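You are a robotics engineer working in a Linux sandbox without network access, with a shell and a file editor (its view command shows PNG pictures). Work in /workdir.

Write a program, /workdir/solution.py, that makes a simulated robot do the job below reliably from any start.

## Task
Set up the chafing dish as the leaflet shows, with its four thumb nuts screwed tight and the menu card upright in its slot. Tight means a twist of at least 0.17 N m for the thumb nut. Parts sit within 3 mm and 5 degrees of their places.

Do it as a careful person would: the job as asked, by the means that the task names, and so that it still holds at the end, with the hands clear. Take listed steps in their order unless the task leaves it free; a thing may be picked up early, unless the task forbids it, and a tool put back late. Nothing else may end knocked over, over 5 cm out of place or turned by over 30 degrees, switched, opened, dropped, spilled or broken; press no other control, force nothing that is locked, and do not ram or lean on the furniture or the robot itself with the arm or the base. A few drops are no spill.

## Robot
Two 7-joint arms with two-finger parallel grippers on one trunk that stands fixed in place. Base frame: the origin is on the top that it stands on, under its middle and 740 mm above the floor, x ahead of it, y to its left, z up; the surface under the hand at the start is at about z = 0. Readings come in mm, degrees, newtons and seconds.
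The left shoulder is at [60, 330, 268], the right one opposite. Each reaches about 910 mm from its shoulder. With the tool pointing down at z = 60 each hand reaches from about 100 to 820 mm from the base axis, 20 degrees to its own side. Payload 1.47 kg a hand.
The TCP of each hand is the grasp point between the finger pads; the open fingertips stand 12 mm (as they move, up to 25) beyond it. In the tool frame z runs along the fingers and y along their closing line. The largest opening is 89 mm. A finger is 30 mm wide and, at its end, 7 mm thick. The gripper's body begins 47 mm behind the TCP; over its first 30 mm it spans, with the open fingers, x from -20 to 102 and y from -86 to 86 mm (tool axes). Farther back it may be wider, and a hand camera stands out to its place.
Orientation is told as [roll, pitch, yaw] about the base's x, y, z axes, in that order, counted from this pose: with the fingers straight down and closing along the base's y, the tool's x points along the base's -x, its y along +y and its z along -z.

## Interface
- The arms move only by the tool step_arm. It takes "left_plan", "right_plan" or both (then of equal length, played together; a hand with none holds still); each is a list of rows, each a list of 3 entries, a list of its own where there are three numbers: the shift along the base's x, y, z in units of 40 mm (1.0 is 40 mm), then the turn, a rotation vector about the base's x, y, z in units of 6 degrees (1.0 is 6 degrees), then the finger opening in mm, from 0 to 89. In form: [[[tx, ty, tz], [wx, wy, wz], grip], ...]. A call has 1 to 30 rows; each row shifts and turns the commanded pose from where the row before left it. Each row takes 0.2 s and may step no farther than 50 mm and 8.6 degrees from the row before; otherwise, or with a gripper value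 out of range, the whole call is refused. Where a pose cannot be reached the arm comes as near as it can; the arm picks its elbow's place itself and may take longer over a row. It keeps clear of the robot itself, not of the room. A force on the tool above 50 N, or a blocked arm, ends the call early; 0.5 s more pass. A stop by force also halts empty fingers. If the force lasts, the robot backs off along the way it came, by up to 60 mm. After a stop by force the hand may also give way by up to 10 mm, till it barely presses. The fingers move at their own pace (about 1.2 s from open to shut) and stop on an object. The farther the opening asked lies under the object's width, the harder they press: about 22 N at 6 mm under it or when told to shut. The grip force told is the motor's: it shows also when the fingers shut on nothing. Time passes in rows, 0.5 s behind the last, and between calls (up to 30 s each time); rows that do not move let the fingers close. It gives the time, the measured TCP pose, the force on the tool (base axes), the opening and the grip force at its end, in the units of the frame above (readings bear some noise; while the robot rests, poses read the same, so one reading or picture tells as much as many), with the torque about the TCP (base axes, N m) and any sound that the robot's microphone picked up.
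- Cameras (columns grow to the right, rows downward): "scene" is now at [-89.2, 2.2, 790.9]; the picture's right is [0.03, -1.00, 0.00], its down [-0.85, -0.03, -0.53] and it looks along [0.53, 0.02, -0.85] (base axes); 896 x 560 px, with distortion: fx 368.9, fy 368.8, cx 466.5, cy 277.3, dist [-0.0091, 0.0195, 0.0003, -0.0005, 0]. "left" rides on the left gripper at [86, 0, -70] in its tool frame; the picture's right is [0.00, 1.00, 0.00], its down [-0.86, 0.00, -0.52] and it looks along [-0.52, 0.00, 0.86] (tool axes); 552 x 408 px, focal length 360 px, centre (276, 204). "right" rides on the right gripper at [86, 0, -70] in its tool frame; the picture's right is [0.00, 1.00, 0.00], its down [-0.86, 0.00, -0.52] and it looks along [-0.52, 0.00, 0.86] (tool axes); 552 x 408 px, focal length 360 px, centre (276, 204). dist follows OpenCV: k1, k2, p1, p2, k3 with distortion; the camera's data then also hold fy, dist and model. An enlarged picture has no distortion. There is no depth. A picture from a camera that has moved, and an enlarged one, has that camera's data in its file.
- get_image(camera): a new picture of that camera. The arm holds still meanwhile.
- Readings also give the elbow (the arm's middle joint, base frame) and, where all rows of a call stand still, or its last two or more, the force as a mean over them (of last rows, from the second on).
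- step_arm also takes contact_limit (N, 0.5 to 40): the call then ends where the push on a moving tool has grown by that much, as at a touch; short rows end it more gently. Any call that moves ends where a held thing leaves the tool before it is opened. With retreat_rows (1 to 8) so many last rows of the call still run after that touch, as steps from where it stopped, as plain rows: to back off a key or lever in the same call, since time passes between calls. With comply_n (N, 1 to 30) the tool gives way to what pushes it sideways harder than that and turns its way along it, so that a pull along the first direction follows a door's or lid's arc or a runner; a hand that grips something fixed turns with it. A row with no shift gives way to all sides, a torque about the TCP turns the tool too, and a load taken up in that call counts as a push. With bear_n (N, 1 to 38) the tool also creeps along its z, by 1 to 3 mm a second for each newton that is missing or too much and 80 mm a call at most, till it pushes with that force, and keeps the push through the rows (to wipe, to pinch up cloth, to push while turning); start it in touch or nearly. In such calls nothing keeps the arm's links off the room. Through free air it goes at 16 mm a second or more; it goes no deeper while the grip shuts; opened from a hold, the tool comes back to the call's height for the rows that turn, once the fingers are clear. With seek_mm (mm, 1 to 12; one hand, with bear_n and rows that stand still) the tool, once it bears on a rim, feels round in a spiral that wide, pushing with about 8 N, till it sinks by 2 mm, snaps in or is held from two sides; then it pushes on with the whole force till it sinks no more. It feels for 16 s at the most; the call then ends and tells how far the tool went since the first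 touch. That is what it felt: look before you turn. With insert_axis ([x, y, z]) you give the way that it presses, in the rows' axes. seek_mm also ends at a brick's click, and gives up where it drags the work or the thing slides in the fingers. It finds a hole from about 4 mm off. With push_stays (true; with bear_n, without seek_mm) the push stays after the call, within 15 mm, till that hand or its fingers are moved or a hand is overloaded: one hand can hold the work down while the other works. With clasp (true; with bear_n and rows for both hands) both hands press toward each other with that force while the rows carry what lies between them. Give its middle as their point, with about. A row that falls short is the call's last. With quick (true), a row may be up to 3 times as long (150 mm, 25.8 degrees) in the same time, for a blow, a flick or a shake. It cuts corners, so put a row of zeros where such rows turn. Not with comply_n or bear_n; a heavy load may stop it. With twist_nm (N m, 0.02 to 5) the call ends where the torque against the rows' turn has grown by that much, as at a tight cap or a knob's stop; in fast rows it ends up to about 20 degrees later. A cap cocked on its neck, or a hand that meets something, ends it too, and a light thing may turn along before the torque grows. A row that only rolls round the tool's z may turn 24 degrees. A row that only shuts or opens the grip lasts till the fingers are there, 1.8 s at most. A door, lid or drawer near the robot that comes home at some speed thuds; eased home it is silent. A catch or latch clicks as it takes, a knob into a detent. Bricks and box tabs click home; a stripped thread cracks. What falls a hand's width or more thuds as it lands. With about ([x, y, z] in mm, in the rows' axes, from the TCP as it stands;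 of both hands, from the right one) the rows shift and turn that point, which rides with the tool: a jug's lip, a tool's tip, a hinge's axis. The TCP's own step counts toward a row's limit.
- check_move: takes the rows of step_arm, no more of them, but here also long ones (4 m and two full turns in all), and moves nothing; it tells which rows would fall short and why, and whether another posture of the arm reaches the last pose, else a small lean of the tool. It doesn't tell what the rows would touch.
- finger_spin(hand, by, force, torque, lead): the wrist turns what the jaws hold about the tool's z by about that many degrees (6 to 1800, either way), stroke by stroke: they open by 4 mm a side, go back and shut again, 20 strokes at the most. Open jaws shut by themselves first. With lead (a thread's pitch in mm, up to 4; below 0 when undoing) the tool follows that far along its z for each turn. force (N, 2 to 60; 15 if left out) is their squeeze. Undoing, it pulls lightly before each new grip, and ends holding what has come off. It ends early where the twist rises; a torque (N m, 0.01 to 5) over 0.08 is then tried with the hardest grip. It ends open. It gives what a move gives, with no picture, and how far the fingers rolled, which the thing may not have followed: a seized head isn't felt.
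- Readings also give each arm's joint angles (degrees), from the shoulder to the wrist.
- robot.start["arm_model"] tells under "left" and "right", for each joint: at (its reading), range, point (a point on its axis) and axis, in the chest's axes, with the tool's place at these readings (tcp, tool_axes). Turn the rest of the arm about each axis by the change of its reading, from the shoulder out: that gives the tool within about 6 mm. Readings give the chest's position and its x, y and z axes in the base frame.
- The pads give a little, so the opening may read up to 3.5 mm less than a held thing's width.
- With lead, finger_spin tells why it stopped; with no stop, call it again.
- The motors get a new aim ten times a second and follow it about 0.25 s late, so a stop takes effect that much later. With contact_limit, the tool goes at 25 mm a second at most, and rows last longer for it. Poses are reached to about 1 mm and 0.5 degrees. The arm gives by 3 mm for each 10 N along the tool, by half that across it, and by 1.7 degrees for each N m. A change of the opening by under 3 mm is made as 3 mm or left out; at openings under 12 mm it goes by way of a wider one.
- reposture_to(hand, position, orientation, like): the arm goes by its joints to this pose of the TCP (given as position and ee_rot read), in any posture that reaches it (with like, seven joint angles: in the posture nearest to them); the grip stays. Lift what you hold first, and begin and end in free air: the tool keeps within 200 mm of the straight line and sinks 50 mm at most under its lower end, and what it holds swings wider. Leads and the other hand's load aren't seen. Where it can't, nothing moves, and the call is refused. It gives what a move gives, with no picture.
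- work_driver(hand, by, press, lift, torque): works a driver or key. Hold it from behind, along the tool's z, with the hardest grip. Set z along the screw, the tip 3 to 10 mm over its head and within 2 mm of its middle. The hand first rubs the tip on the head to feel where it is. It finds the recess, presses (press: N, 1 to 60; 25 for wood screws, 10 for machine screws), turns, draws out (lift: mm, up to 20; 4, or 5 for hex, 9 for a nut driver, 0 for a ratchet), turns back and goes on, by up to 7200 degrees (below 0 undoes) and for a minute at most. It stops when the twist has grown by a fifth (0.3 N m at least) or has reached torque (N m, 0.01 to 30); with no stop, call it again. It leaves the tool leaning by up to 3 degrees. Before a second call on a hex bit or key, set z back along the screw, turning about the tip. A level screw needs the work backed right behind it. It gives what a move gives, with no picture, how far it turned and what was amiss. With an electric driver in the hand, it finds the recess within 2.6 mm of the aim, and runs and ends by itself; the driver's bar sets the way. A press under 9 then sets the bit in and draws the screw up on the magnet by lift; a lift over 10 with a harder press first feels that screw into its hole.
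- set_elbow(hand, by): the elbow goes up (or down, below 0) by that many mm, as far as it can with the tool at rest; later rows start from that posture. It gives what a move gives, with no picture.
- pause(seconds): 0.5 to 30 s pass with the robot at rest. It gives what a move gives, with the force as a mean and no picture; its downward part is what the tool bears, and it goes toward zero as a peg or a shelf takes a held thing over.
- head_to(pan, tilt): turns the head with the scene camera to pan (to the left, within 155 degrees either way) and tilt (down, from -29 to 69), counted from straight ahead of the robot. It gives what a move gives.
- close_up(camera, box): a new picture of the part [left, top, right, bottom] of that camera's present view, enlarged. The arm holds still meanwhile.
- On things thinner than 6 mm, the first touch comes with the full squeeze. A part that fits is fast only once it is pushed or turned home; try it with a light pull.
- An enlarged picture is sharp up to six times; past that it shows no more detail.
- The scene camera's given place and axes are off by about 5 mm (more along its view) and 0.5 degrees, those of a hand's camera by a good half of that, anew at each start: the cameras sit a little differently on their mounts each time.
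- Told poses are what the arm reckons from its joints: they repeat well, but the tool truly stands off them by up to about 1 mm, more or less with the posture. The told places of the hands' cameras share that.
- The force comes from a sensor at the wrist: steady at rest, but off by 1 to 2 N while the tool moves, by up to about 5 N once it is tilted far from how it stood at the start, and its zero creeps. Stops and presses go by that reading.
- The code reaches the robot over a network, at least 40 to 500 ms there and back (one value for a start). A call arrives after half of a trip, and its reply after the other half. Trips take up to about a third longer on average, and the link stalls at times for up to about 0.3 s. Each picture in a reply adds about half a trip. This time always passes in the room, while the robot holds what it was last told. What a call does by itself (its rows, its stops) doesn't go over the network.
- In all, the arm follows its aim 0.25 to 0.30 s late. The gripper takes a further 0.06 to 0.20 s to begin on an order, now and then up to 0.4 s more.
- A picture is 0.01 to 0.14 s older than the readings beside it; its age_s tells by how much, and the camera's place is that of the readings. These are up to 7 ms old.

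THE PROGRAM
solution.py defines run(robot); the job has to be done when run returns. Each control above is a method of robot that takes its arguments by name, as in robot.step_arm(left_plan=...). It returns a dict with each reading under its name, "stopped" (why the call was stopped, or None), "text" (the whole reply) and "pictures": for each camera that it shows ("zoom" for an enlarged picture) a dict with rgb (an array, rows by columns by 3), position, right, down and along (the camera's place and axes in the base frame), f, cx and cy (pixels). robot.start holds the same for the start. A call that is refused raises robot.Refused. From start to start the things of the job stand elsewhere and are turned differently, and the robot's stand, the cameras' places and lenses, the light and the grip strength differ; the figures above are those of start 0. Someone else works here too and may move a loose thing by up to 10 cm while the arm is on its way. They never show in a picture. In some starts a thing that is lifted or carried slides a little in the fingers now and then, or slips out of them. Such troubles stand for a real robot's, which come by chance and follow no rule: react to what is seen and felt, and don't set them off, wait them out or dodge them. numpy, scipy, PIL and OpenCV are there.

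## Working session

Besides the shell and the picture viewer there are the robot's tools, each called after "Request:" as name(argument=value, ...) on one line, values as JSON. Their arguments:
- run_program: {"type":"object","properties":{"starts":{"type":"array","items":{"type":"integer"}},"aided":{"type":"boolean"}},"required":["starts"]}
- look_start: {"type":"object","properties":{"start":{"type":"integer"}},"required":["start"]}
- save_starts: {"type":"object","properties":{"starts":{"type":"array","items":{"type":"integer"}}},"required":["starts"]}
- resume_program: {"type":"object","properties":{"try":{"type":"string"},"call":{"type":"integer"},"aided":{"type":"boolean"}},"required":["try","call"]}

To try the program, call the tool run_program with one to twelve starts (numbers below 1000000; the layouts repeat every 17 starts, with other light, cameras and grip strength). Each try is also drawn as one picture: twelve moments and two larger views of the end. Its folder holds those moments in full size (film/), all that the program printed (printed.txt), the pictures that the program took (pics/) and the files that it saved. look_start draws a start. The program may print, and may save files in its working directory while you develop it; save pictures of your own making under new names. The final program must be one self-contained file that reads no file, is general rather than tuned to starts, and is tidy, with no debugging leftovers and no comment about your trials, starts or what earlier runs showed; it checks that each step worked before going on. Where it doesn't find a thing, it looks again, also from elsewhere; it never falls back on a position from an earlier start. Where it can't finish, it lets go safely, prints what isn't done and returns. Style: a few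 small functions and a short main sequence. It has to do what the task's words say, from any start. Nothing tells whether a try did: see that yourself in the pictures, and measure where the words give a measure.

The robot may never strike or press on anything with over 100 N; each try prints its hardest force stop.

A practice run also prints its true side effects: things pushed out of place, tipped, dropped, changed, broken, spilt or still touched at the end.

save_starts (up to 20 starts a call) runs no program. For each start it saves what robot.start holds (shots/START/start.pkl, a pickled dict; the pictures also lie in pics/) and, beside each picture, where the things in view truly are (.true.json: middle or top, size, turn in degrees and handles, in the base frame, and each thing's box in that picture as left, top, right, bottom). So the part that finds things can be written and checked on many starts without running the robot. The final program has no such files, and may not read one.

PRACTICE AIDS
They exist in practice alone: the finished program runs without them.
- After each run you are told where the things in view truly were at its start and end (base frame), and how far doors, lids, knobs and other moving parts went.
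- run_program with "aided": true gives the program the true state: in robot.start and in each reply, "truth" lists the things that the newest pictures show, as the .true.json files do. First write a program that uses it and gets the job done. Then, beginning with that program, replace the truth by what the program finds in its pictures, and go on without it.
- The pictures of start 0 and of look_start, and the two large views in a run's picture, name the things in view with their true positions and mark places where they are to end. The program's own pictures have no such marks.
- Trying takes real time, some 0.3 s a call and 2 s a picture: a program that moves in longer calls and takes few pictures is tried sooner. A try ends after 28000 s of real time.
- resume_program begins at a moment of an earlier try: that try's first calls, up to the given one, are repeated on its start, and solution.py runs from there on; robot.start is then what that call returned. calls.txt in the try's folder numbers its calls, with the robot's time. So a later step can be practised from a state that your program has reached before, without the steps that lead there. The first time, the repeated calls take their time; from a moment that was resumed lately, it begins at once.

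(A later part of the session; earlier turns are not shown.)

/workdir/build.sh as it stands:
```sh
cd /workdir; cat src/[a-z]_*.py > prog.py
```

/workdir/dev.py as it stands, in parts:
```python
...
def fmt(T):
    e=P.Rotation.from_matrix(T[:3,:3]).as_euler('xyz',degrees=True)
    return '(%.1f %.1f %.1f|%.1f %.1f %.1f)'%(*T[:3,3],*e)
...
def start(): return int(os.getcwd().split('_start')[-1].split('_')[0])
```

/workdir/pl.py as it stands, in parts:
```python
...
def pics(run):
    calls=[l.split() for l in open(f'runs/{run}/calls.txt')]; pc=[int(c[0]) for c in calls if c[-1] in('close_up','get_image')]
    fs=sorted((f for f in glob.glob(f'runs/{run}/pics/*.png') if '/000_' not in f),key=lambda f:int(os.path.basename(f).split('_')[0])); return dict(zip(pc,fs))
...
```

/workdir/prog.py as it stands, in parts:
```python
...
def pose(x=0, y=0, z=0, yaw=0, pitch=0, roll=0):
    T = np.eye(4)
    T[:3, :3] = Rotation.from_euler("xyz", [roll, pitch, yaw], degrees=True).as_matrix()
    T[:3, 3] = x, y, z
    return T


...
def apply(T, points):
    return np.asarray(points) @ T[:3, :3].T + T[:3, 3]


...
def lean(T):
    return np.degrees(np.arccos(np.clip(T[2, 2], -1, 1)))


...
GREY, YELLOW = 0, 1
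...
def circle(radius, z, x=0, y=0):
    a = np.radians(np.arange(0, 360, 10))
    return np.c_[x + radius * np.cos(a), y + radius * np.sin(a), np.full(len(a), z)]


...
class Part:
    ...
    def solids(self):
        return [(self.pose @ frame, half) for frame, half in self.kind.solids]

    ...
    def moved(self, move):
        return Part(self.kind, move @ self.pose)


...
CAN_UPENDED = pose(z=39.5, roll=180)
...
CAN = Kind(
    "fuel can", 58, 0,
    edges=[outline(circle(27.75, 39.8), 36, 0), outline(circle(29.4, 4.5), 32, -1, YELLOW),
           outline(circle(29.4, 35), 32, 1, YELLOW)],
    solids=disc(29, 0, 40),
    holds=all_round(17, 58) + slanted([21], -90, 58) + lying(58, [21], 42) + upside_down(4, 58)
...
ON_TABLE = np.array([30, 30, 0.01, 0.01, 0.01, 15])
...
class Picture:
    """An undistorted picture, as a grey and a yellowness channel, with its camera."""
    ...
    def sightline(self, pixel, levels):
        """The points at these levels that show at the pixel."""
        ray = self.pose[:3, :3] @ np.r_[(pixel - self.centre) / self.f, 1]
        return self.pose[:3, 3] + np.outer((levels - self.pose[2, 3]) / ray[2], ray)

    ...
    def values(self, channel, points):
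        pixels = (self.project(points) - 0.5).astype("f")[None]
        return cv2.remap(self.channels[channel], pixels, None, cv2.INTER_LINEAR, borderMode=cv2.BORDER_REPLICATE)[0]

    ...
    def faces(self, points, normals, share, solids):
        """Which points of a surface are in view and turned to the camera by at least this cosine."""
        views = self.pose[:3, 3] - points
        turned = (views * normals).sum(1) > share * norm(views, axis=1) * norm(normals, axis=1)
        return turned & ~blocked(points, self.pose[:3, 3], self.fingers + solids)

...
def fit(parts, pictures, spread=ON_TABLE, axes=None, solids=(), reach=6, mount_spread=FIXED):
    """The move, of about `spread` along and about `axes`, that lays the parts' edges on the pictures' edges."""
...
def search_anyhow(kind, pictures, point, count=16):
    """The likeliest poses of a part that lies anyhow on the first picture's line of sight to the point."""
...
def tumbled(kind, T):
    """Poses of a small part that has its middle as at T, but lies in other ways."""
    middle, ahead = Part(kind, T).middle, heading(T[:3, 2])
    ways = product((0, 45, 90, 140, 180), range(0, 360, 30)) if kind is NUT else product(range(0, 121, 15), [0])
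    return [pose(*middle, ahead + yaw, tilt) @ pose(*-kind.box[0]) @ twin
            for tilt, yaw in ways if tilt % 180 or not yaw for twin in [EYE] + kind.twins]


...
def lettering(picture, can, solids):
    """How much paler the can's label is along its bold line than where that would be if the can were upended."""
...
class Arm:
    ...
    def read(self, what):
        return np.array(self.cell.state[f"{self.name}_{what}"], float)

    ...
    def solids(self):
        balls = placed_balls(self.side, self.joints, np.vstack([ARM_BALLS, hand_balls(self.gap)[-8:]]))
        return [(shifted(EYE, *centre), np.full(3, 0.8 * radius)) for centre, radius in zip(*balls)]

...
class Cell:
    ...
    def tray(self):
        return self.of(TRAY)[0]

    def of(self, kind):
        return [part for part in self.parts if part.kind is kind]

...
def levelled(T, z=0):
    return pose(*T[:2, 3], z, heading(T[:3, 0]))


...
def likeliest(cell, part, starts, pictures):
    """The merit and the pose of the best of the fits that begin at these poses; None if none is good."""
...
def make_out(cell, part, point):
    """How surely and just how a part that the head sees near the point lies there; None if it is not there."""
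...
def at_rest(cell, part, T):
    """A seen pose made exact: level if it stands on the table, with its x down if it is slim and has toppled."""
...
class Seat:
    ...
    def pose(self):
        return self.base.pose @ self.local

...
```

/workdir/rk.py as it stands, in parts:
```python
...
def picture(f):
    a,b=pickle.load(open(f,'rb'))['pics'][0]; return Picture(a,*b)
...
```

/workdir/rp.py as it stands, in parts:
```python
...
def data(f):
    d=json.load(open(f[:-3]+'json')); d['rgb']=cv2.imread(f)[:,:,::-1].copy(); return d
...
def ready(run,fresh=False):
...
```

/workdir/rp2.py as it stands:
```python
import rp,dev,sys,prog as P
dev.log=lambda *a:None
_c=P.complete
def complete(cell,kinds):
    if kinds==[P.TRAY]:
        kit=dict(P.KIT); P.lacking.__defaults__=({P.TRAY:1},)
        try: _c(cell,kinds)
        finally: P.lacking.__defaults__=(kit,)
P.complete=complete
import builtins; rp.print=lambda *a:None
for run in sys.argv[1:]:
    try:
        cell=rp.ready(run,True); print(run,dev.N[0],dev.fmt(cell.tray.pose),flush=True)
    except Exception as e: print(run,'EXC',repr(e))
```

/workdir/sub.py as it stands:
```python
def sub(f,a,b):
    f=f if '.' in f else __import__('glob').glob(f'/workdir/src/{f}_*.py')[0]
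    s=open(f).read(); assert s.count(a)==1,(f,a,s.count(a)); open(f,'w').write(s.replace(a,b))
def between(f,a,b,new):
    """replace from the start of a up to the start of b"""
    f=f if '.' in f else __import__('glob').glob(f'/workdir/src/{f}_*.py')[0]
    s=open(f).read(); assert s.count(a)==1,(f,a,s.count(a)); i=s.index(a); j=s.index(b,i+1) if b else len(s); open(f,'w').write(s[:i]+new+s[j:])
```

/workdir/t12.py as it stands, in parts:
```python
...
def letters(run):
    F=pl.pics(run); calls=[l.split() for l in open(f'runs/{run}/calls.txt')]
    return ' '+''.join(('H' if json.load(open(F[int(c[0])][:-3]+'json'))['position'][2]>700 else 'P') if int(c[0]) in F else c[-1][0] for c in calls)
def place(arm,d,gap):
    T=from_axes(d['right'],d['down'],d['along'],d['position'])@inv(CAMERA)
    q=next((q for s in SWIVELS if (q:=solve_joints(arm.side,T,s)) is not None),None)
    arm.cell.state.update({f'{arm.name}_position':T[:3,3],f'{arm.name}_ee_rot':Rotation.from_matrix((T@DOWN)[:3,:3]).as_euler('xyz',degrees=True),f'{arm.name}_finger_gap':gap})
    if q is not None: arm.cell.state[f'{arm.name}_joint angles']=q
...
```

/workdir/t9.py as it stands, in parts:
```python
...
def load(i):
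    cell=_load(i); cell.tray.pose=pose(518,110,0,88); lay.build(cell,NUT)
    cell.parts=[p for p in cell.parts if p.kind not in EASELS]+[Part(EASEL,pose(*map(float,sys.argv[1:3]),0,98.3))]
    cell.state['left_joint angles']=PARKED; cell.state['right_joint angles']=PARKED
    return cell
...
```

View /workdir/v/a.png

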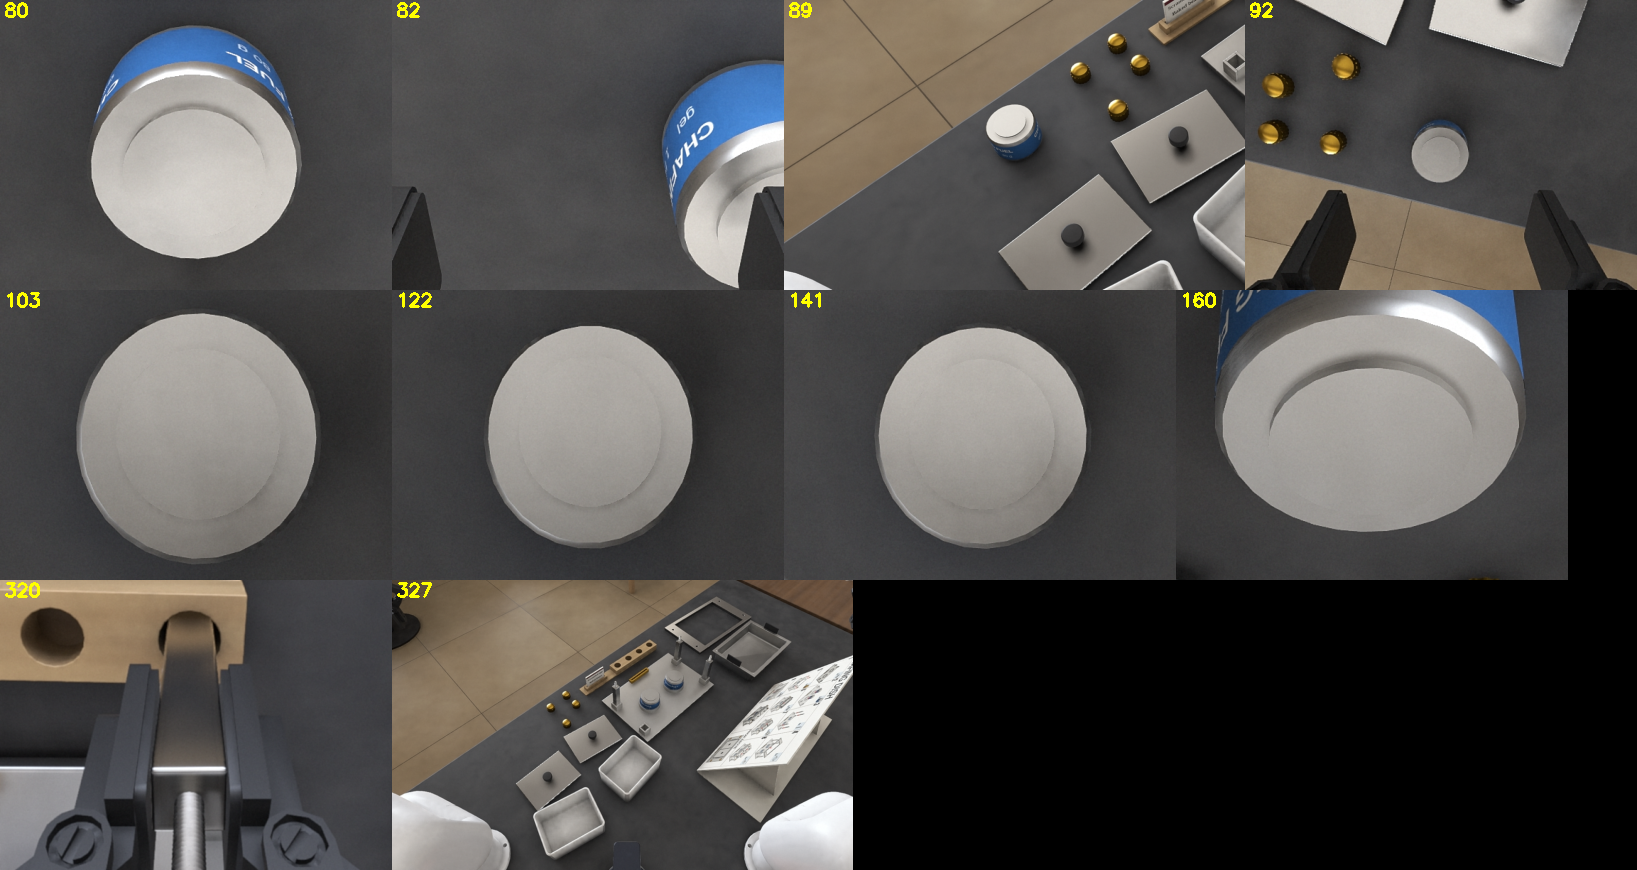

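```bash
cd /workdir && export OMP_NUM_THREADS=1 && cat rp3.py t12.py fake.py lay.py; sed -n 260,340p src/c_vision.py; grep -n -A8 "def raised" src/d_reach.py; python rp2.py 056_start300
```

```text
"""replays a whole pure run on its recorded pictures (needs prog.py = that run's code)"""
import rp,dev,lay,sys,pl,prog as P
from prog import *
run=sys.argv[1]; last=int(sys.argv[2])
SLIP=list(map(int,sys.argv[3:]))
class R(rp.Replay):
    def step_arm(s,**k):
        if dev.N[0] in SLIP: s.width=0
        return super().step_arm(**k)
    def close_up(s,camera,box):
        r=super().close_up(camera,box); d=r['pictures']['zoom']
        if dev.N[0]>last: raise SystemExit
        f0,c0,size=(360,np.array([276,204]),552) if camera!='scene' else (s.cell.head['f'],np.array([s.cell.head['cx'],s.cell.head['cy']]),896)
        k=d['f']/f0; got=np.r_[c0-np.array([d['cx'],d['cy']])/k]
        if abs(got-box[:2]).max()>4: dev.log('#',dev.N[0],camera,'asked',np.round(box),'recorded',got.round(),round(size/k))
        if camera!='scene':
            arm=s.cell.arms[camera=='right']; T=from_axes(d['right'],d['down'],d['along'],d['position'])@inv(CAMERA)
            if distance(T,arm.tool)>6: dev.log('#',dev.N[0],'tool off',dev.fmt(T),dev.fmt(arm.tool))
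            r.update({f'{arm.name}_position':T[:3,3],f'{arm.name}_ee_rot':Rotation.from_matrix((T@DOWN)[:3,:3]).as_euler('xyz',degrees=True)})
        return r
cell=lay.load(int(run.split('start')[1])%17); cell.parts=[]; r=cell.robot=R(cell,run)
_a=P.approach
def approach(plan): r.width=plan.hold.width; _a(plan)
def lower(arm,level,limit=6): arm.slide(shifted(arm.tool,z=max(level,0)-arm.load.pose[2,3]),pace=10); return 0
P.approach,P.lower=approach,lower; dev.log=lambda *a:print(dev.N[0],*a,flush=True); P.carry=dev._carry
_g=P.gauge
def gauge(cell,part,*a):
    _g(cell,part,*a); dev.log('GAUGE',*[f'{p.kind.name[-5:]}{(inv(cell.tray.pose)@p.pose)[:2,3].round(1)}{(heading((inv(cell.tray.pose)@p.pose)[:3,0])+90)%180-90:.1f}' for p in cell.parts if p.kind in (FRAME,PAN,DISH,LID) and (p.base or p is part)],dev.fmt(cell.tray.pose))
P.gauge=gauge
P.get_ready(cell); P.persist(cell,P.set_tray)
while seat:=next(open_seats(cell),None): P.fill(cell,seat)
import rp,dev,pl,lay,glob,json,sys,re
import prog as P
from prog import *
dev.log=lambda *a:None
def letters(run):
    F=pl.pics(run); calls=[l.split() for l in open(f'runs/{run}/calls.txt')]
    return ' '+''.join(('H' if json.load(open(F[int(c[0])][:-3]+'json'))['position'][2]>700 else 'P') if int(c[0]) in F else c[-1][0] for c in calls)
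def place(arm,d,gap):
    T=from_axes(d['right'],d['down'],d['along'],d['position'])@inv(CAMERA)
    q=next((q for s in SWIVELS if (q:=solve_joints(arm.side,T,s)) is not None),None)
    arm.cell.state.update({f'{arm.name}_position':T[:3,3],f'{arm.name}_ee_rot':Rotation.from_matrix((T@DOWN)[:3,:3]).as_euler('xyz',degrees=True),f'{arm.name}_finger_gap':gap})
    if q is not None: arm.cell.state[f'{arm.name}_joint angles']=q
def scene(run):
    """cell, arm, and the call numbers of the card's two hover looks"""
    c0=rp.ready(run); k=int(run.split('start')[1])%17; F=pl.pics(run); L=letters(run)
    m=list(re.finditer('ssPsr+(PPH)s+(PPH)',L))[-1]; g,a,b=m.start()+2,m.start(1),m.start(2)
    cell=lay.load(k); cell.mount,cell.head=c0.mount,c0.head; cell.tray.pose=c0.tray.pose@pose(y=38*(k in(1,5,13)))
    while len(cell.of(NUT))<4: cell.parts.append(Part(NUT,EYE))
    lay.build(cell,CARD); card=cell.of(CARD)[0]; d=rp.data(F[g]); best=None
    if norm((np.array(d['position'])-card.middle))>260: return None
    seat=leaning_seat(cell)[1]; plan=plan_move(cell,[card],seat.pose,seat.rise); arm=plan.arm
    arm.mount=c0.arms[cell.arms.index(arm)].mount; place(arm,d,4)
    arm.carried=inv(arm.tool)@card.pose; arm.carried[1,3]=0; card.pose=arm.tool@arm.carried
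    s=refit(cell,[card],[Picture(d,arm.mount,arm.fingers)],[2,2,.01,.5,.05,2],finger_axes(arm),4)
    w=rp.data(F[a]); stand=cell.group(cell.tray); h=Picture(rp.data(F[a+2]),cell.mount)
    f=max((fit_from(pose(*y*cell.tray.pose[:2,1]),stand,[Picture(w,arm.mount),h],ON_TABLE,None,[],6) for y in (-38,-30,0,30,38)),key=QUALITY); move_all(stand,f.move)
    arm.load,arm.carried,card.base,arm.width=card,inv(arm.tool)@card.pose,None,4
    return cell,arm,a,b,s.quality if s else 0,F
def one(run):
    r=scene(run)
    if not r: return run+' no card'
    cell,arm,a,b,q,F=r; out=f'{run} L{int(run.split("start")[1])%17:2d} {arm.name[0]} grip q{q:.2f}'; first=arm.carried
    for n in (a,b):
        d=rp.data(F[n+1]); place(arm,d,4); arm.load.pose=arm.tool@arm.carried
        arm.look=lambda *x:Picture(d,arm.mount,arm.fingers); cell.look=lambda *x:Picture(rp.data(F[n+2]),cell.mount,[s for a in cell.arms for s in a.solids+a.fingers])
        try: P.sight(arm,Picture(rp.data(F[n]),arm.mount,arm.fingers),20)
        except Trouble: out+=' nosight'
        del dev.LAST[1:]
        try: P.check_load(arm)
        except Trouble as e: out+=' TROUBLE'
        fs=dev.LAST[2:]
        if len(sys.argv)>1:
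            p=arm.look(); dev.draw(p.im,p,[arm.load],(0,0,255),cell.solids([arm.load])); cv2.imwrite(f'v/c_{run}_{n}.png',p.im[:,176:376])
        out+=f' | #{n} as-is {fs[0].quality:.2f} n{fs[0].count} fits{len(fs)} best {max(f.quality for f in fs):.2f} {dev.fmt(inv(first)@arm.carried)}'
    return out
if __name__=='__main__':
    from multiprocessing import Pool
    for l in Pool(2).imap(one,sys.argv[1:] or [f.split('/')[1] for f in sorted(glob.glob('runs/04[579]*/ready.pkl'))]): print(l,flush=True)
"""offline: a kinematic stand-in for the robot, with vision stubbed out"""
import dev,lay,sys,time
import prog as P
from prog import *
class Fake:
    Refused=KeyError
    def __init__(s,cell,verbose=False): s.cell=cell; s.v=verbose; s.worst={}; s.n=0; s.path=[]; s.notes=[]
    def put(s,arm,q,gap=None):
        T=link_frames(arm.side,q)[TOOL]
        r={f'{arm.name}_position':T[:3,3],f'{arm.name}_ee_rot':Rotation.from_matrix((T@DOWN)[:3,:3]).as_euler('xyz',degrees=True),f'{arm.name}_joint angles':q,'stopped':None,'time':0}
        if gap is not None: r[f'{arm.name}_finger_gap']=gap
        s.path.append(T[:3,3]); return r
    def watch(s,arm,q,what):
        c=arm.room().clearance(*placed_balls(arm.side,q,ARM_BALLS))
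        if c<s.worst.get('arm',(99,))[0]: s.worst['arm']=(round(c),what)
    def reposture_to(s,hand,position,orientation,like):
        arm=s.cell.arms[hand=='right']; s.n+=1
        for q in np.linspace(arm.joints,like,8): s.watch(arm,q,'travel')
        if s.v: print('   rep',hand,np.round(like),np.round(position),np.round(orientation),arm.load and f'lean{lean(link_frames(arm.side,like)[7]@arm.carried):.0f} {(link_frames(arm.side,like)[7]@arm.carried)[:3,3].round()}')
        return s.put(arm,np.array(like))
    def finger_spin(s,hand,**k): return {'stopped':'torque asked'}
    def step_arm(s,left_plan=None,right_plan=None,about=None,**k):
        arm=s.cell.arms[right_plan is not None]; rows=left_plan or right_plan; q=arm.joints.copy(); T=arm.tool; s.n+=1; stop=None
        for t,w,g in rows:
            T=shifted(from_twist(np.r_[0,0,0,6*np.array(w)])@shifted(T,*-T[:3,3]),*(T[:3,3]+40*np.array(t)))
            for _ in range(20):
                F=link_frames(arm.side,q); miss=np.r_[T[:3,3]-F[7,:3,3],200*np.radians(turn_between(F[7],T))]
                if abs(miss).max()<.02: break
                ax=np.array([F[i,:3,1] if i%2 else arm.side*F[i,:3,2] for i in range(7)])
                J=np.vstack([np.cross(ax,F[7,:3,3]-F[:7,:3,3]).T,200*ax.T]); d=np.degrees(J.T@np.linalg.solve(J@J.T+np.eye(6),miss))
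                q=np.clip(q+d*min(1,5/abs(d).max()),*LIMITS)
            if abs(miss).max()>2 and not stop: stop=1; s.notes.append(f'short{abs(miss).max():.0f}@{sys._getframe(4).f_code.co_name}/{sys._getframe(5).f_code.co_name}')
            s.watch(arm,q,'slide')
        if s.v: print('   step',arm.name,np.round(q),np.round(T[:3,3]),g)
        return s.put(arm,q,g if g else s.width)
def stub(cell,verbose=False):
    R=cell.robot=Fake(cell,verbose)
    class Pic: fingers=[]
    P.Arm.look=P.Cell.look=lambda *a:Pic()
    P.refit=lambda *a,**k:Fit(EYE,1,99,EYE); P.in_plain_view=P.check_way_up=P.aligned=P.sight=P.check_load=lambda *a,**k:None
    P.review=lambda cell:[setattr(p,'lost',False) for p in cell.parts]; P.complete=lambda *a:None
    if not hasattr(P,'_approach'): P._approach=P.approach
    def approach(plan): R.width=plan.hold.width; P._approach(plan)
    def lower(arm,level,limit=6): arm.slide(shifted(arm.tool,z=max(level,0)-arm.load.pose[2,3]),pace=10); return 0
    P.approach=approach; P.lower=lower
    if not hasattr(P,'_centre'): P._centre=P.centre
    def centre(cell,seat,part):
        part.pose=shifted(part.pose,1.2,1.2); P._centre(cell,seat,part)
        if part.nudges!=1: R.notes.append(f'nudges{part.nudges}')
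    P.centre=centre
    if not hasattr(P,'_ease'): P._ease=P.ease
    def ease(cell,part,shifts,cost):
        c=cost(); r=P._ease(cell,part,shifts,cost)
        if c>37: R.notes.append(f'cost {c:.0f}>{cost():.0f}')
        return r
    P.ease=ease
    if not hasattr(P,'_view'): P._view=P.Arm.viewpoint
    def viewpoint(arm,point,span,*a,**k):
        r=P._view(arm,point,span,*a,**k)
        if r is None and not a: R.notes.append('noview')
        if r is not None and a: R.notes.append(f'side{a[0][0]}')
        return r
    P.Arm.viewpoint=viewpoint
    if not hasattr(P,'_lift'): P._lift=P.lift
    def lift(arm):
        z=arm.tool[2,3]; P._lift(arm); h=round(arm.tool[2,3]-z-arm.load.kind.droop)
        if h>36: R.notes.append(f'lift{h}')
    P.lift=lift
    if not hasattr(P,"_up"): P._up=P.stand_up
    P.stand_up=lambda arm:P._up(arm) and False
    return R
P.overhang=lambda *a,c=iter([4,0]*99):next(c)
def whole(i,verbose=None,plans=False):
    cell=lay.load(i); out=[]
    for x,y,_ in np.vstack([circle(r,0,*cell.of(NUT)[0].pose[:2,3]) for r in (50,70,90,120)]):
        if len(cell.of(NUT))<4 and Room(cell.solids()).clearance(np.array([[x,y,10.]]))>38: cell.parts.append(Part(NUT,pose(x,y)))
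    R=stub(cell); P.print=lambda *a:R.notes.append(str(a[0])[14:]); dev.log=lambda *a:R.notes.append(' '.join(map(str,a[1:5]))) if a[0]=='== PLAN' and plans else None
    P.carry=dev._carry; dev.RNG[0]=np.random.default_rng(0)
    def stage(name,f):
        R.worst={}; R.path=[]; R.n=0; R.notes=[]; R.v=name==verbose; t=time.process_time()
        try: f(); P.clear_hands(cell)
        except Trouble as e: R.notes.append(f'FAILED {e}')
        w=R.worst.get('arm',(99,''))
        if w[0]<15 or R.notes or name=='frame': out.append(f"   {name} {w} calls{R.n} {time.process_time()-t:.0f}s {sorted(set(R.notes))[-6:]}")
        return not any('FAILED' in n for n in R.notes)
    stage('tray',lambda:P.set_tray(cell)); n=0
    while (seat:=next(P.open_seats(cell),None)) and n<17 and stage(dev.short(seat.kind),lambda:P.fill(cell,seat)): n+=1
    return '\n'.join([f'{i}: {n}']+out)
if __name__=='__main__':
    from multiprocessing import Pool
    a=sys.argv[1:]
    if a and not a[-1].isdigit(): print(whole(int(a[0]),a[1],True))
    else:
        for l in Pool(2,maxtasksperchild=1).imap(whole,map(int,a or [0,1,3,4,5,6,7,8,9,10,11,12,13,16])): print(l,flush=True)
"""offline: every layout's parts at their true places, with the easel as seen"""
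import dev,pickle,os
from prog import *
from tv import truth
from asm import R,true_part
def make(i):
    cell=Cell(R()); cell.parts=[true_part(t) for t in truth(i)]
    d=pickle.load(open(f'shots/{i}/start.pkl','rb'))['pictures']['scene']
    K=np.array([[d['f'],0,d['cx']],[0,d.get('fy',d['f']),d['cy']],[0,0,1]]); K2=K.copy(); K2[1,1]=d['f']
    d=dict(d,rgb=cv2.undistort(d['rgb'],K,np.array(d.get('dist',[0,0,0,0.])),None,K2))
    pic=Picture(d); dev.SAVE[0]=False
    T=dev._detect(cell,[Part(TRAY,EYE)],pic,around(cell.tray.pose[:3,3],60),but=cell.parts)
    off=(cell.tray.pose-T[0])[:3,3] if T else np.zeros(3)
    EASEL=EASELS[i in(14,15)]; E=dev._detect(cell,[Part(EASEL,EYE)],pic,(100,700,-600,300),but=cell.parts)
    card=cell.of(CARD)[0]; cell.parts.append(Part(RACK,levelled(card.pose@pose(-95))))
    for p in cell.of(LEG)+[card]: p.base=cell.parts[-1]
    if E: cell.parts.append(Part(EASEL,shifted(E[0],*off)))
    print(i,off.round(),dev.fmt(cell.parts[-1].pose) if E else None,len(cell.of(NUT)),flush=True)
    return dev.pack(cell.parts)
def load(i,until=None):
    cell=Cell(R()); cell.parts=dev.unpack(pickle.load(open('layouts.pkl','rb'))[i])
    for a in cell.arms:
        T=link_frames(a.side,PARKED)[TOOL]
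        cell.state.update({f'{a.name}_position':T[:3,3],f'{a.name}_ee_rot':Rotation.from_matrix((T@DOWN)[:3,:3]).as_euler('xyz',degrees=True),f'{a.name}_finger_gap':88})
    cell.spots=[p.moved(EYE) for p in cell.parts if p.kind.holds and not p.base]
    return cell
def build(cell,until):
    for seats in steps(cell):
        if seats[0].kind is until: return seats
        for s,p in zip(seats,cell.of(seats[0].kind)): p.pose,p.base=s.pose,s.base
if __name__=='__main__':
    from multiprocessing import Pool
    pickle.dump(Pool(2).map(make,range(17)),open('layouts.pkl','wb'))
    middle, ahead = Part(kind, T).middle, heading(T[:3, 2])
    ways = product((0, 45, 90, 140, 180), range(0, 360, 30)) if kind is NUT else product(range(0, 121, 15), [0])
    return [pose(*middle, ahead + yaw, tilt) @ pose(*-kind.box[0]) @ twin
            for tilt, yaw in ways if tilt % 180 or not yaw for twin in [EYE] + kind.twins]


def grain(picture, nut, solids):
    """How well lines in the picture run as the nut's grooves and the rim of its hole would."""
    points, view = apply(nut.pose, KNURL[:, :3]), picture.pose[:3, 3] - nut.middle
    across = np.cross(KNURL[:, 3:6] @ nut.pose[:3, :3].T, view)
    across /= norm(across, axis=1)[:, None] + 1e-9
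    ripple, wrong = [abs([1, -2, 1] @ np.log([picture.values(GREY, points + k * step) + 15 for k in (-1, 0, 1)]))
                     for step in (across, np.cross(across, view / norm(view)))]
    return ((ripple - wrong) / (ripple + wrong + 0.2) - 0.05) @ picture.faces(points, points - nut.middle, 0.6, solids)


def lettering(picture, can, solids):
    """How much paler the can's label is along its bold line than where that would be if the can were upended."""
    ring = np.vstack([circle(29.4, z) for z in range(23, 28)])
    bold, plain = apply(can.pose, ring), apply(can.pose, ring * [1, 1, -1] + CAN_UPENDED[:3, 3])
    shown = picture.faces(bold, (bold + plain) / 2 - can.middle, 0.25, solids)
    shown &= picture.faces(plain, (bold + plain) / 2 - can.middle, 0.25, solids)
    return (picture.values(YELLOW, bold) - picture.values(YELLOW, plain)) @ shown


def differences(before, after):
    """Where two pictures from the same place differ."""
    grey = np.log((after.channels[GREY] + 20) / (before.channels[GREY] + 20))
    change = abs(grey - np.median(grey)) + 2 * abs(after.channels[YELLOW] - before.channels[YELLOW])
    return cv2.GaussianBlur(change, (0, 0), 1.5) > 0.2


52:def raised(joints, angle):
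53-    """The posture with the whole arm swung up about the shoulder."""
54-    return joints + angle * np.array([0, -1, 0, 0, 0, 1, 0])
55-
56-
57-def postures_along(path, strides):
58-    """Postures along a path, its first left out, no farther apart than these turns of the joints."""
59-    return [joints for a, b in zip(path, path[1:]) if abs(a - b).max() > 0.3
60-            for joints in np.linspace(a, b, int((abs(a - b) / strides).max()) + 2)[1:]]
056_start300 41 (529.8 -106.5 0.0|0.0 0.0 133.8)
```

```bash
cd /workdir && export OMP_NUM_THREADS=1 && cat > t24.py <<'EOF'
import rp,dev,pl,lay,prog as P
from prog import *
from t12 import place
run='056_start300'; c0=rp.ready(run); F=pl.pics(run)
cell=lay.load(300%17); cell.mount=c0.mount; arm=cell.arms[0]; arm.mount=c0.arms[0].mount
can=cell.of(CAN)[1]; cell.parts.remove(cell.of(CAN)[0])
def pic(n):
    d=rp.data(F[n]); place(arm,d,80); return Picture(d,arm.mount,arm.fingers)
for h,vs,n in ((89,(92,94,97),103),(108,(111,113,116),122),(127,(130,132,135),141),(146,(149,151,154),160)):
    head=Picture(rp.data(F[h]),cell.mount); views=[pic(v) for v in vs]
    cell.look=lambda *a:head; P.hand_views=lambda *a:views
    point=head.sightline(head.size/2,np.array([20.]))[0]
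    best=P.make_out(cell,can,point); T=at_rest(cell,can,best[1]); solids=cell.solids(but=[can])
    print(h,round(best[0],2),dev.fmt(best[1]),dev.fmt(T),[round(lettering(p,Part(CAN,levelled(T)),solids),2) for p in [head]+views])
    for U in (T,levelled(T)):
        f=fit([Part(CAN,U)],[pic(n)],ON_TABLE,None,solids,2.5); print('   ',round(f.quality,2),f.count,dev.fmt(f.move@U))
EOF
python t24.py; python fake.py 11 leg 2>&1 | grep -E "lean" | head -30
```

```text
89 0.78 (381.6 302.2 41.6|-178.7 -0.4 -82.6) (381.6 302.2 41.6|-180.0 1.4 169.9) [np.float32(1.55), np.float32(0.0), np.float32(0.0), np.float32(0.0)]
    0.19 27 (380.6 303.2 41.6|180.0 1.4 169.8)
    0.63 62 (380.7 303.1 0.0|-0.0 0.0 169.9)
108 0.8 (381.5 302.2 41.7|179.5 1.5 154.2) (381.5 302.2 41.7|180.0 1.6 172.1) [np.float32(1.92), np.float32(0.0), np.float32(0.0), np.float32(0.0)]
    0.3 27 (381.2 303.4 41.7|180.0 1.6 173.9)
    0.67 64 (381.4 303.5 0.0|-0.0 0.0 172.1)
127 0.79 (381.4 302.0 41.7|179.4 1.4 154.2) (381.4 302.0 41.7|180.0 1.5 175.4) [np.float32(2.54), np.float32(0.0), np.float32(0.0), np.float32(0.0)]
    0.21 26 (380.9 303.3 41.7|180.0 1.5 175.4)
    0.63 64 (381.1 303.3 0.0|-0.0 0.0 175.4)
146 0.76 (381.7 301.9 2.0|0.6 0.2 -154.2) (381.7 301.9 0.0|0.0 0.0 -154.2) [np.float32(2.08), np.float32(0.0), np.float32(0.0), np.float32(0.0)]
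    0.85 51 (381.1 302.6 0.0|0.0 -0.0 -154.2)
    0.85 51 (381.1 302.6 0.0|0.0 -0.0 -154.2)
   rep right [ 31.  27.   0.  79.   3.  63. -13.] [613.  20. 262.] [  -0.   12. -136.] lean0 [615.  21. 155.]
   rep right [ 13.  25.   0.  92.   8.  53. -35.] [ 668. -164.  201.] [   0.   12. -136.] lean0 [ 669. -163.   94.]
   rep left [ 27.  42.   1.  75.  12.  41. -27.] [705. -34. 164.] [  0.  24. 133.] lean0 [708. -38.  71.]
   rep left [48. 37.  0. 60. -1. 59.  3.] [ 556. -215.  310.] [ -0.  24. 134.] lean0 [ 559. -218.  217.]
   rep left [48. 49.  0. 60. -1. 47.  3.] [ 580. -243.  187.] [ -0.  24. 134.] lean0 [ 583. -246.   94.]
   rep left [ 27.  40.   0.  75.   5.  54. -23.] [672.   3. 162.] [  0.  12. 133.] lean0 [674.   1.  70.]
   rep left [ 34.   3.   0. 125.   4.  41. -14.] [478.  36. 186.] [ -0.  12. 134.] lean0 [479.  35.  94.]
   rep right [ 19.  49.   0.  59.   6.  61. -26.] [740. -76. 163.] [  -0.   12. -137.] lean0 [741. -75.  72.]
   rep right [ 40. -12.   0. 140.   1.  39.  -5.] [391. -50. 186.] [   0.   12. -136.] lean0 [393. -49.  94.]
```

```bash
cd /workdir && export OMP_NUM_THREADS=1 && for s in 294 295 296 297 298 299 301 302 303 305; do echo 056_start$s; done | xargs -P2 -n5 python rp2.py; cat > t25.py <<'EOF'
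"""label profiles of cans in the head's zoomed pictures of make_out"""
import rp,dev,pl,lay,re,glob,pickle,prog as P
from prog import *
from t12 import place,letters
def one(run):
    if 'fuel can' not in open(f'runs/{run}/printed.txt').read().split('Giving')[0]: return []
    c0=rp.ready(run); F=pl.pics(run); L=letters(run); out=[]
    cell=lay.load(int(run.split('start')[1])%17); cell.mount=c0.mount; cell.tray.pose=c0.tray.pose
    can=cell.of(CAN)[1]; cell.parts.remove(cell.of(CAN)[0])
    for m in re.finditer('H(r+P){2,3}',L[:200]):
        if m.start()<45: continue
        head=Picture(rp.data(F[m.start()]),cell.mount); point=head.sightline(head.size/2,np.array([20.]))[0]
        k=int(point[1]<0); arm=cell.arms[k]; views=[]
        for v in range(m.start(),m.end()):
            if L[v]=='P': d=rp.data(F[v]); place(arm,d,80); views.append(Picture(d,c0.arms[k].mount,arm.fingers))
        best=likeliest(cell,can,search_anyhow(CAN,[head]+views,point),views)
        if best: best=likeliest(cell,can,[best[1]]+tumbled(CAN,best[1]),views)
        if best: out.append((run,m.start(),best[1],[head]+views,cell.solids(but=[can]))); print(run,m.start(),round(best[0],2),dev.fmt(best[1]),flush=True)
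    return out
if __name__=='__main__':
    from multiprocessing import Pool
    pickle.dump(sum(Pool(2).map(one,[f.split('/')[1] for f in sorted(glob.glob('runs/0[45]*/ready.pkl'))],1),[]),open('/tmp/cans.pkl','wb'))
EOF
time python t25.py
```

```text
056_start299 41 (566.3 -96.7 0.0|0.0 0.0 134.6)
056_start294 43 (532.3 112.9 0.0|0.0 0.0 91.3)
056_start301 41 (523.2 -119.5 0.0|0.0 0.0 143.9)
056_start295 41 (531.1 -101.1 0.0|0.0 0.0 133.4)
056_start302 43 (540.6 93.7 0.0|0.0 0.0 84.1)
056_start296 41 (524.1 -102.7 0.0|0.0 0.0 136.4)
056_start303 41 (528.0 -124.9 0.0|0.0 0.0 130.5)
056_start297 42 (558.9 -94.4 0.0|0.0 0.0 140.4)
056_start305 41 (541.9 -89.8 0.0|0.0 0.0 139.7)
056_start298 41 (518.1 -107.9 0.0|0.0 0.0 127.8)
049_start268 112 0.66 (760.1 620.9 0.7|-4.3 0.8 102.1)
049_start264 90 0.74 (324.6 282.8 2.7|0.9 0.9 -154.1)
051_start281 91 0.72 (252.4 409.8 2.1|-1.7 -1.1 -103.1)
054_start283 88 0.81 (418.1 313.5 0.9|1.2 1.5 -138.1)
054_start284 90 0.79 (390.4 254.3 2.4|1.5 1.1 -138.0)
054_start286 90 0.71 (293.8 427.6 3.0|3.0 1.2 -102.4)
056_start296 91 0.77 (375.4 282.1 0.6|-1.9 0.0 102.6)
056_start297 92 0.8 (593.0 53.0 5.3|-0.6 5.4 -154.4)
056_start299 87 0.79 (309.7 363.7 3.4|-1.6 0.6 102.6)
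056_start300 89 0.78 (382.5 302.1 2.2|1.3 -0.4 -82.6)
056_start300 108 0.8 (382.6 302.1 2.2|-0.5 1.5 154.2)
056_start301 64 0.66 (455.3 161.4 30.2|108.5 88.5 160.1)
056_start300 127 0.79 (382.5 301.9 2.2|-0.6 1.4 154.2)
056_start301 76 0.72 (480.5 192.6 30.5|-175.2 88.8 56.0)
056_start300 146 0.76 (381.7 301.9 2.0|0.6 0.2 -154.2)
056_start301 88 0.72 (480.7 192.1 30.1|147.2 89.5 18.6)
056_start300 178 0.77 (366.0 334.7 28.3|3.2 88.0 91.8)
real	0m17.070s
user	0m28.288s
sys	0m1.697s
```

```bash
cd /workdir && export OMP_NUM_THREADS=1 && cat > t26.py <<'EOF'
import dev,pickle
from prog import *
np.set_printoptions(linewidth=220)
zs=np.arange(2,39,1.5)
print(' '*12,*[f'{z:3.0f}' for z in zs])
def lett(picture,can,solids,band):
    ring = np.vstack([circle(29.4, z) for z in band])
    bold, plain = apply(can.pose, ring), apply(can.pose, ring * [1, 1, -1] + CAN_UPENDED[:3, 3])
    shown = picture.faces(bold, (bold + plain) / 2 - can.middle, 0.25, solids)
    shown &= picture.faces(plain, (bold + plain) / 2 - can.middle, 0.25, solids)
    return (picture.values(YELLOW, bold) - picture.values(YELLOW, plain)) @ shown
D=pickle.load(open('/tmp/cans.pkl','rb'))
for run,n,T,pics,solids in D:
    U=levelled(T) if lean(T)<4.5 else T; pr=[]
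    for z in zs:
        p=apply(U,circle(29.4,z)); v=np.concatenate([q.values(YELLOW,p)[q.faces(p,p-p.mean(0),.25,solids)] for q in pics]); pr.append(v.mean())
    print(run[-3:],f'{n:3d} {lean(T):3.0f} ',*[f'{100*x:3.0f}' for x in pr])
for run,n,T,pics,solids in D:
    U=levelled(T) if lean(T)<4.5 else T
    print(run[-3:],f'{n:3d}',*['| '+' '.join(f'{sum(lett(p,Part(CAN,V),solids,b) for p in pics):5.1f}' for V in (T,U,U@pose(z=-2.3),U@pose(z=2.3))) for b in (range(23,28),range(21,31),range(21,28))])
EOF
python t26.py
```

```text
               2   4   5   6   8  10  11  12  14  16  17  18  20  22  23  24  26  28  29  30  32  34  35  36  38
264  90   1  -25 -27 -28 -26 -24 -24 -26 -28 -29 -28 -24 -19 -16 -16 -19 -23 -27 -27 -21 -11  -4  -0   1   2   2
268 112   4  -10 -15 -19 -22 -23 -24 -24 -24 -25 -26 -26 -25 -24 -22 -19 -17 -17 -18 -19 -18 -15 -10  -5  -1   2
281  91   2   -5  -8 -15 -23 -28 -30 -29 -29 -29 -30 -32 -32 -32 -30 -27 -25 -26 -27 -29 -32 -32 -30 -23 -13  -7
283  88   2   -1  -2  -7 -16 -24 -29 -30 -30 -29 -28 -29 -30 -31 -31 -28 -25 -22 -21 -22 -24 -28 -29 -26 -17  -7
284  90   2    1  -6 -15 -20 -22 -22 -21 -21 -21 -22 -23 -23 -21 -18 -16 -15 -16 -18 -21 -22 -18  -7   1   5   7
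286  90   3   -4  -8 -14 -21 -25 -27 -28 -28 -28 -28 -28 -29 -28 -27 -27 -25 -23 -23 -23 -25 -26 -23 -17 -10  -5
296  91   2   -1  -4  -8 -12 -15 -18 -21 -23 -25 -26 -25 -24 -23 -22 -22 -25 -27 -27 -25 -22 -19 -15 -11  -7  -2
297  92   5   -5 -10 -17 -23 -26 -27 -27 -26 -26 -27 -28 -28 -28 -25 -23 -22 -21 -22 -24 -24 -22 -16  -8  -3   0
299  87   2    1  -3 -11 -21 -26 -27 -26 -26 -26 -25 -27 -28 -28 -27 -23 -21 -21 -22 -23 -26 -27 -26 -18  -7  -2
300  89   1  -27 -28 -28 -27 -27 -28 -29 -30 -29 -27 -24 -22 -23 -23 -25 -28 -29 -25 -15  -6  -1   1   2   2   2
300 108   2  -27 -28 -28 -27 -27 -28 -29 -30 -29 -26 -22 -20 -20 -21 -23 -26 -28 -24 -15  -6  -1   1   2   2   2
300 127   2  -27 -28 -28 -27 -27 -28 -29 -30 -29 -26 -23 -21 -20 -21 -23 -26 -28 -25 -17  -7  -2   1   2   2   2
300 146   1  -25 -28 -29 -28 -28 -28 -29 -30 -30 -29 -26 -23 -21 -21 -23 -25 -28 -28 -23 -12  -4   0   2   2   2
300 178  88    0  -6 -18 -28 -28 -25 -19 -15 -15 -16 -21 -27 -28 -28 -26 -23 -22 -24 -26 -27 -25 -20  -6   2   3
301  64  90    6   3 -10 -23 -25 -24 -16 -12 -12 -12 -16 -24 -27 -27 -25 -22 -21 -22 -25 -27 -27 -22  -7   5   8
301  76  91    8   4 -14 -23 -23 -22 -18 -16 -16 -20 -23 -24 -24 -21 -12 -10 -10 -11 -22 -26 -26 -21  -3   5   7
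301  88  90    7   2 -16 -26 -27 -26 -23 -21 -22 -24 -27 -27 -27 -23 -15 -15 -15 -16 -24 -27 -27 -21  -2   6   7
264  90 |   0.6   2.2   4.6  -0.4 |   6.1   4.8   6.1   5.5 |   0.3   3.1   6.8  -1.4
268 112 |  10.0   9.6   5.9  10.1 |  16.6  16.0  10.9  19.2 |  11.1  11.8   6.3  13.1
281  91 |   1.1   2.3   0.7   2.6 |   2.6   2.9   0.8   2.9 |   1.9   2.7   0.3   3.9
283  88 |   1.7   3.2   0.8   4.9 |   4.4   5.9   1.5   7.5 |   1.0   3.0   0.3   6.2
284  90 |   3.7   3.4   2.6   2.6 |   5.5   4.8   4.4   4.3 |   5.0   4.6   2.7   3.8
286  90 |   3.0   2.2   0.5   3.3 |   4.5   4.3   1.2   4.6 |   3.3   2.5   0.3   3.7
296  91 |   0.7  -0.0  -0.2  -0.7 |  -1.1  -1.4  -3.6   0.1 |   1.3   0.6   0.5  -1.1
297  92 |   3.4   3.4   2.1   3.6 |   5.7   5.7   3.9   5.9 |   4.2   4.2   1.9   5.0
299  87 |   3.2   2.0   0.6   2.4 |   4.2   2.9   1.2   3.2 |   4.7   2.1   0.0   3.9
300  89 |  -0.3   0.4   2.5   0.8 |   6.5   5.0   3.6   9.4 |  -0.9   0.2   3.4  -0.1
300 108 |  -0.5   0.6   3.2   0.7 |   5.9   5.6   5.0   9.2 |  -1.2   0.5   4.4  -0.5
300 127 |  -0.6   0.7   3.2   0.3 |   5.0   5.1   4.7   8.5 |  -1.2   0.6   4.4  -0.7
300 146 |   0.5   2.1   4.0   0.1 |   6.9   4.9   5.6   7.3 |   0.2   2.6   5.6  -0.5
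300 178 | -21.4 -21.4 -24.5  -7.8 | -31.4 -31.4 -29.5 -21.8 | -23.7 -23.7 -36.7  -3.9
301  64 | -27.7 -27.7 -29.0 -14.8 | -42.3 -42.3 -37.6 -35.0 | -33.2 -33.2 -43.8 -11.1
301  76 |  24.9  24.9  13.1  23.8 |  34.6  34.6  31.9  29.5 |  29.5  29.5  10.6  36.9
301  88 |  22.0  22.0  10.4  20.7 |  29.2  29.2  25.9  24.9 |  26.7  26.7   7.7  33.1
```

```bash
cd /workdir && export OMP_NUM_THREADS=1 && cat >> t26.py <<'EOF'
print()
for run,n,T,pics,solids in D:
    def own(p,V,reach): return Part(CAN,fit([Part(CAN,V)],[p],[4,4,4,.01,.01,.01],None,solids,reach).move@V)
    print(run[-3:],f'{n:3d}',*['| '+' '.join(f'{sum(lett(p,own(p,V,r),solids,b) for p in pics):5.1f}' for V in (T,T@pose(z=-2.3),T@pose(z=2.3))) for r in (6,9) for b in (range(23,28),range(22,30))])
EOF
python t26.py | tail -17
```

```text
264  90 |   4.1   4.2   4.1 |   6.4   6.4   6.5 |   4.1   4.2   4.2 |   6.4   6.4   6.5
268 112 |  12.8  13.1  12.6 |  18.1  18.2  17.8 |  12.8  13.1  12.5 |  18.0  18.2  17.8
281  91 |   2.4   2.4   2.4 |   3.1   3.1   3.1 |   2.4   2.4   2.4 |   3.1   3.1   3.1
283  88 |   3.4   3.5   3.5 |   5.3   5.4   5.2 |   3.4   3.5   3.5 |   5.3   5.4   5.2
284  90 |   3.1   3.0   3.1 |   4.6   4.6   4.6 |   3.1   3.0   3.1 |   4.6   4.6   4.6
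286  90 |   3.7   3.8   3.7 |   4.5   4.5   4.5 |   3.7   3.8   3.7 |   4.5   4.5   4.4
296  91 |   3.8   3.8   3.7 |   5.2   5.2   5.2 |   3.8   3.8   3.7 |   5.2   5.2   5.2
297  92 |   3.1   3.1   3.1 |   4.5   4.5   4.4 |   3.1   3.1   3.1 |   4.5   4.5   4.4
299  87 |   2.4   2.3   2.4 |   3.6   3.5   3.6 |   2.4   2.3   2.4 |   3.6   3.5   3.6
300  89 |   3.1   3.1   3.1 |   4.5   4.5   4.5 |   3.1   3.1   3.1 |   4.5   4.5   4.5
300 108 |   3.9   3.9   3.9 |   5.7   5.7   5.7 |   3.9   3.9   3.9 |   5.7   5.7   5.6
300 127 |   3.4   3.4   3.4 |   4.9   4.9   4.9 |   3.4   3.4   3.4 |   4.9   4.9   4.9
300 146 |   3.8   3.8   3.7 |   5.5   5.5   5.4 |   3.7   3.8   3.7 |   5.5   5.5   5.4
300 178 | -23.2 -23.3 -23.1 | -30.0 -29.9 -30.0 | -23.2 -23.3 -23.1 | -29.9 -29.8 -30.0
301  64 | -27.1 -27.1 -27.0 | -39.8 -39.7 -39.8 | -27.1 -27.1 -27.0 | -39.8 -39.7 -39.8
301  76 |  24.7  24.7  24.8 |  32.8  32.9  32.9 |  24.8  24.7  24.8 |  33.0  32.9  32.9
301  88 |  21.7  21.7  21.7 |  28.5  28.5  28.5 |  21.7  21.7  21.7 |  28.5  28.5  28.5
```

```bash
cd /workdir && export OMP_NUM_THREADS=1 && PYTHONPATH=. python - <<'EOF'
from sub import *
sub('c','''    ring = np.vstack([circle(29.4, z) for z in range(23, 28)])
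''','''    can = can.moved(fit([can], [picture], [4, 4, 4, 0.01, 0.01, 0.01], solids=solids).move)
    ring = np.vstack([circle(29.4, z) for z in range(22, 30)])
''')
EOF
sh build.sh && python t24.py | grep -v '^ ' && for s in 302 301; do echo == $s; python t15.py 056_start$s 2>&1 | grep -v fit | tail -8; done; grep -n "lettering" dev.py
```

```text
89 0.78 (382.5 302.1 2.2|1.3 -0.4 -82.6) (382.5 302.1 0.0|0.0 0.0 -82.6) [np.float32(4.79), np.float32(0.0), np.float32(0.0), np.float32(0.0)]
108 0.8 (382.6 302.1 2.2|-0.5 1.5 154.2) (382.6 302.1 0.0|0.0 0.0 154.2) [np.float32(5.81), np.float32(0.0), np.float32(0.0), np.float32(0.0)]
127 0.79 (382.5 301.9 2.2|-0.6 1.4 154.2) (382.5 301.9 0.0|0.0 0.0 154.2) [np.float32(5.54), np.float32(0.0), np.float32(0.0), np.float32(0.0)]
146 0.76 (381.7 301.9 2.0|0.6 0.2 -154.2) (381.7 301.9 0.0|0.0 0.0 -154.2) [np.float32(5.6), np.float32(0.0), np.float32(0.0), np.float32(0.0)]
== 302
538  pan frame( 0.4  0.4 -0.2) pan( 0.5  0.7 -0.1)
574 dish frame( 0.6 -0.1 -0.4) pan( 0.6  0.9  0.2) dish(-0.0  1.9 -0.1)
608 dish frame(-0.2 -0.1 -0.4) pan( 2.2  1.2  0.0) dish( 1.9  2.6 -0.1) dish(-0.3  2.1  0.2)
623 dish frame(-0.4  0.1 -0.4) pan( 1.9  1.4 -0.1) dish( 1.3  2.7  0.3) dish( 1.9  2.1  0.7)
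638 dish frame(-0.7  0.2 -0.4) pan( 1.8  1.4 -0.0) dish( 1.1  2.7  0.3) dish( 1.2  0.8  0.0)
671  lid frame(-0.6  0.1 -0.5) pan( 2.5  1.2 -0.1) dish( 0.8  2.6  0.2) lid( 0.3  0.1  0.3) dish( 0.1  1.3 -0.3)
686  lid frame(-1.1  0.0 -0.5) pan( 1.8  1.3 -0.1) dish( 0.3  2.6  0.2) lid(-0.2  1.2 -0.1) dish(-0.4  1.2 -0.2)
716  lid frame(-1.0 -0.1 -0.4) pan( 2.0  1.3 -0.0) dish( 0.4  2.6  0.2) lid( 0.0  1.2  0.3) dish(-0.3  1.2 -0.2) lid( 0.1 -0.8  0.1)
== 301
618  pan frame( 1.4  1.4 -0.1) pan( 1.2 -0.2 -0.2)
634  pan frame( 1.5  1.3 -0.1) pan(-1.0  1.2  0.0)
668 dish frame( 1.5  1.3 -0.2) pan(-0.6  0.8 -0.0) dish(-0.0  1.4 -0.4)
700 dish frame( 1.6  1.3 -0.1) pan(-1.1  1.1 -0.1) dish(-0.4  1.0 -0.4) dish( 1.1  2.1 -0.1)
760  lid frame( 0.6  1.3 -0.3) pan(-1.0  1.1 -0.1) dish(-1.3  1.0 -0.5) lid(-1.2  0.8  0.1) dish(-0.0  1.5 -0.7)
777  lid frame(-0.1  1.4 -0.3) pan(-1.2  0.9 -0.2) dish(-1.9  1.0 -0.5) lid( 0.8  1.5  0.0) dish(-1.0  1.6 -0.3)
806  lid frame(-1.1  1.6 -0.3) pan(-2.4  1.2 -0.1) dish(-2.1  1.0 -0.4) lid(-0.4  1.5  0.1) dish(-1.2  1.8 -0.2) lid(-1.1  1.9 -0.2)
```

```bash
cd /workdir && sh build.sh && cp prog.py solution.py && python -c "import solution" && cp solution.py solution_057.py && diff solution.py solution_056.py
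```

```text
647,648c647
<     can = can.moved(fit([can], [picture], [4, 4, 4, 0.01, 0.01, 0.01], solids=solids).move)
<     ring = np.vstack([circle(29.4, z) for z in range(22, 30)])
---
>     ring = np.vstack([circle(29.4, z) for z in range(23, 28)])
```

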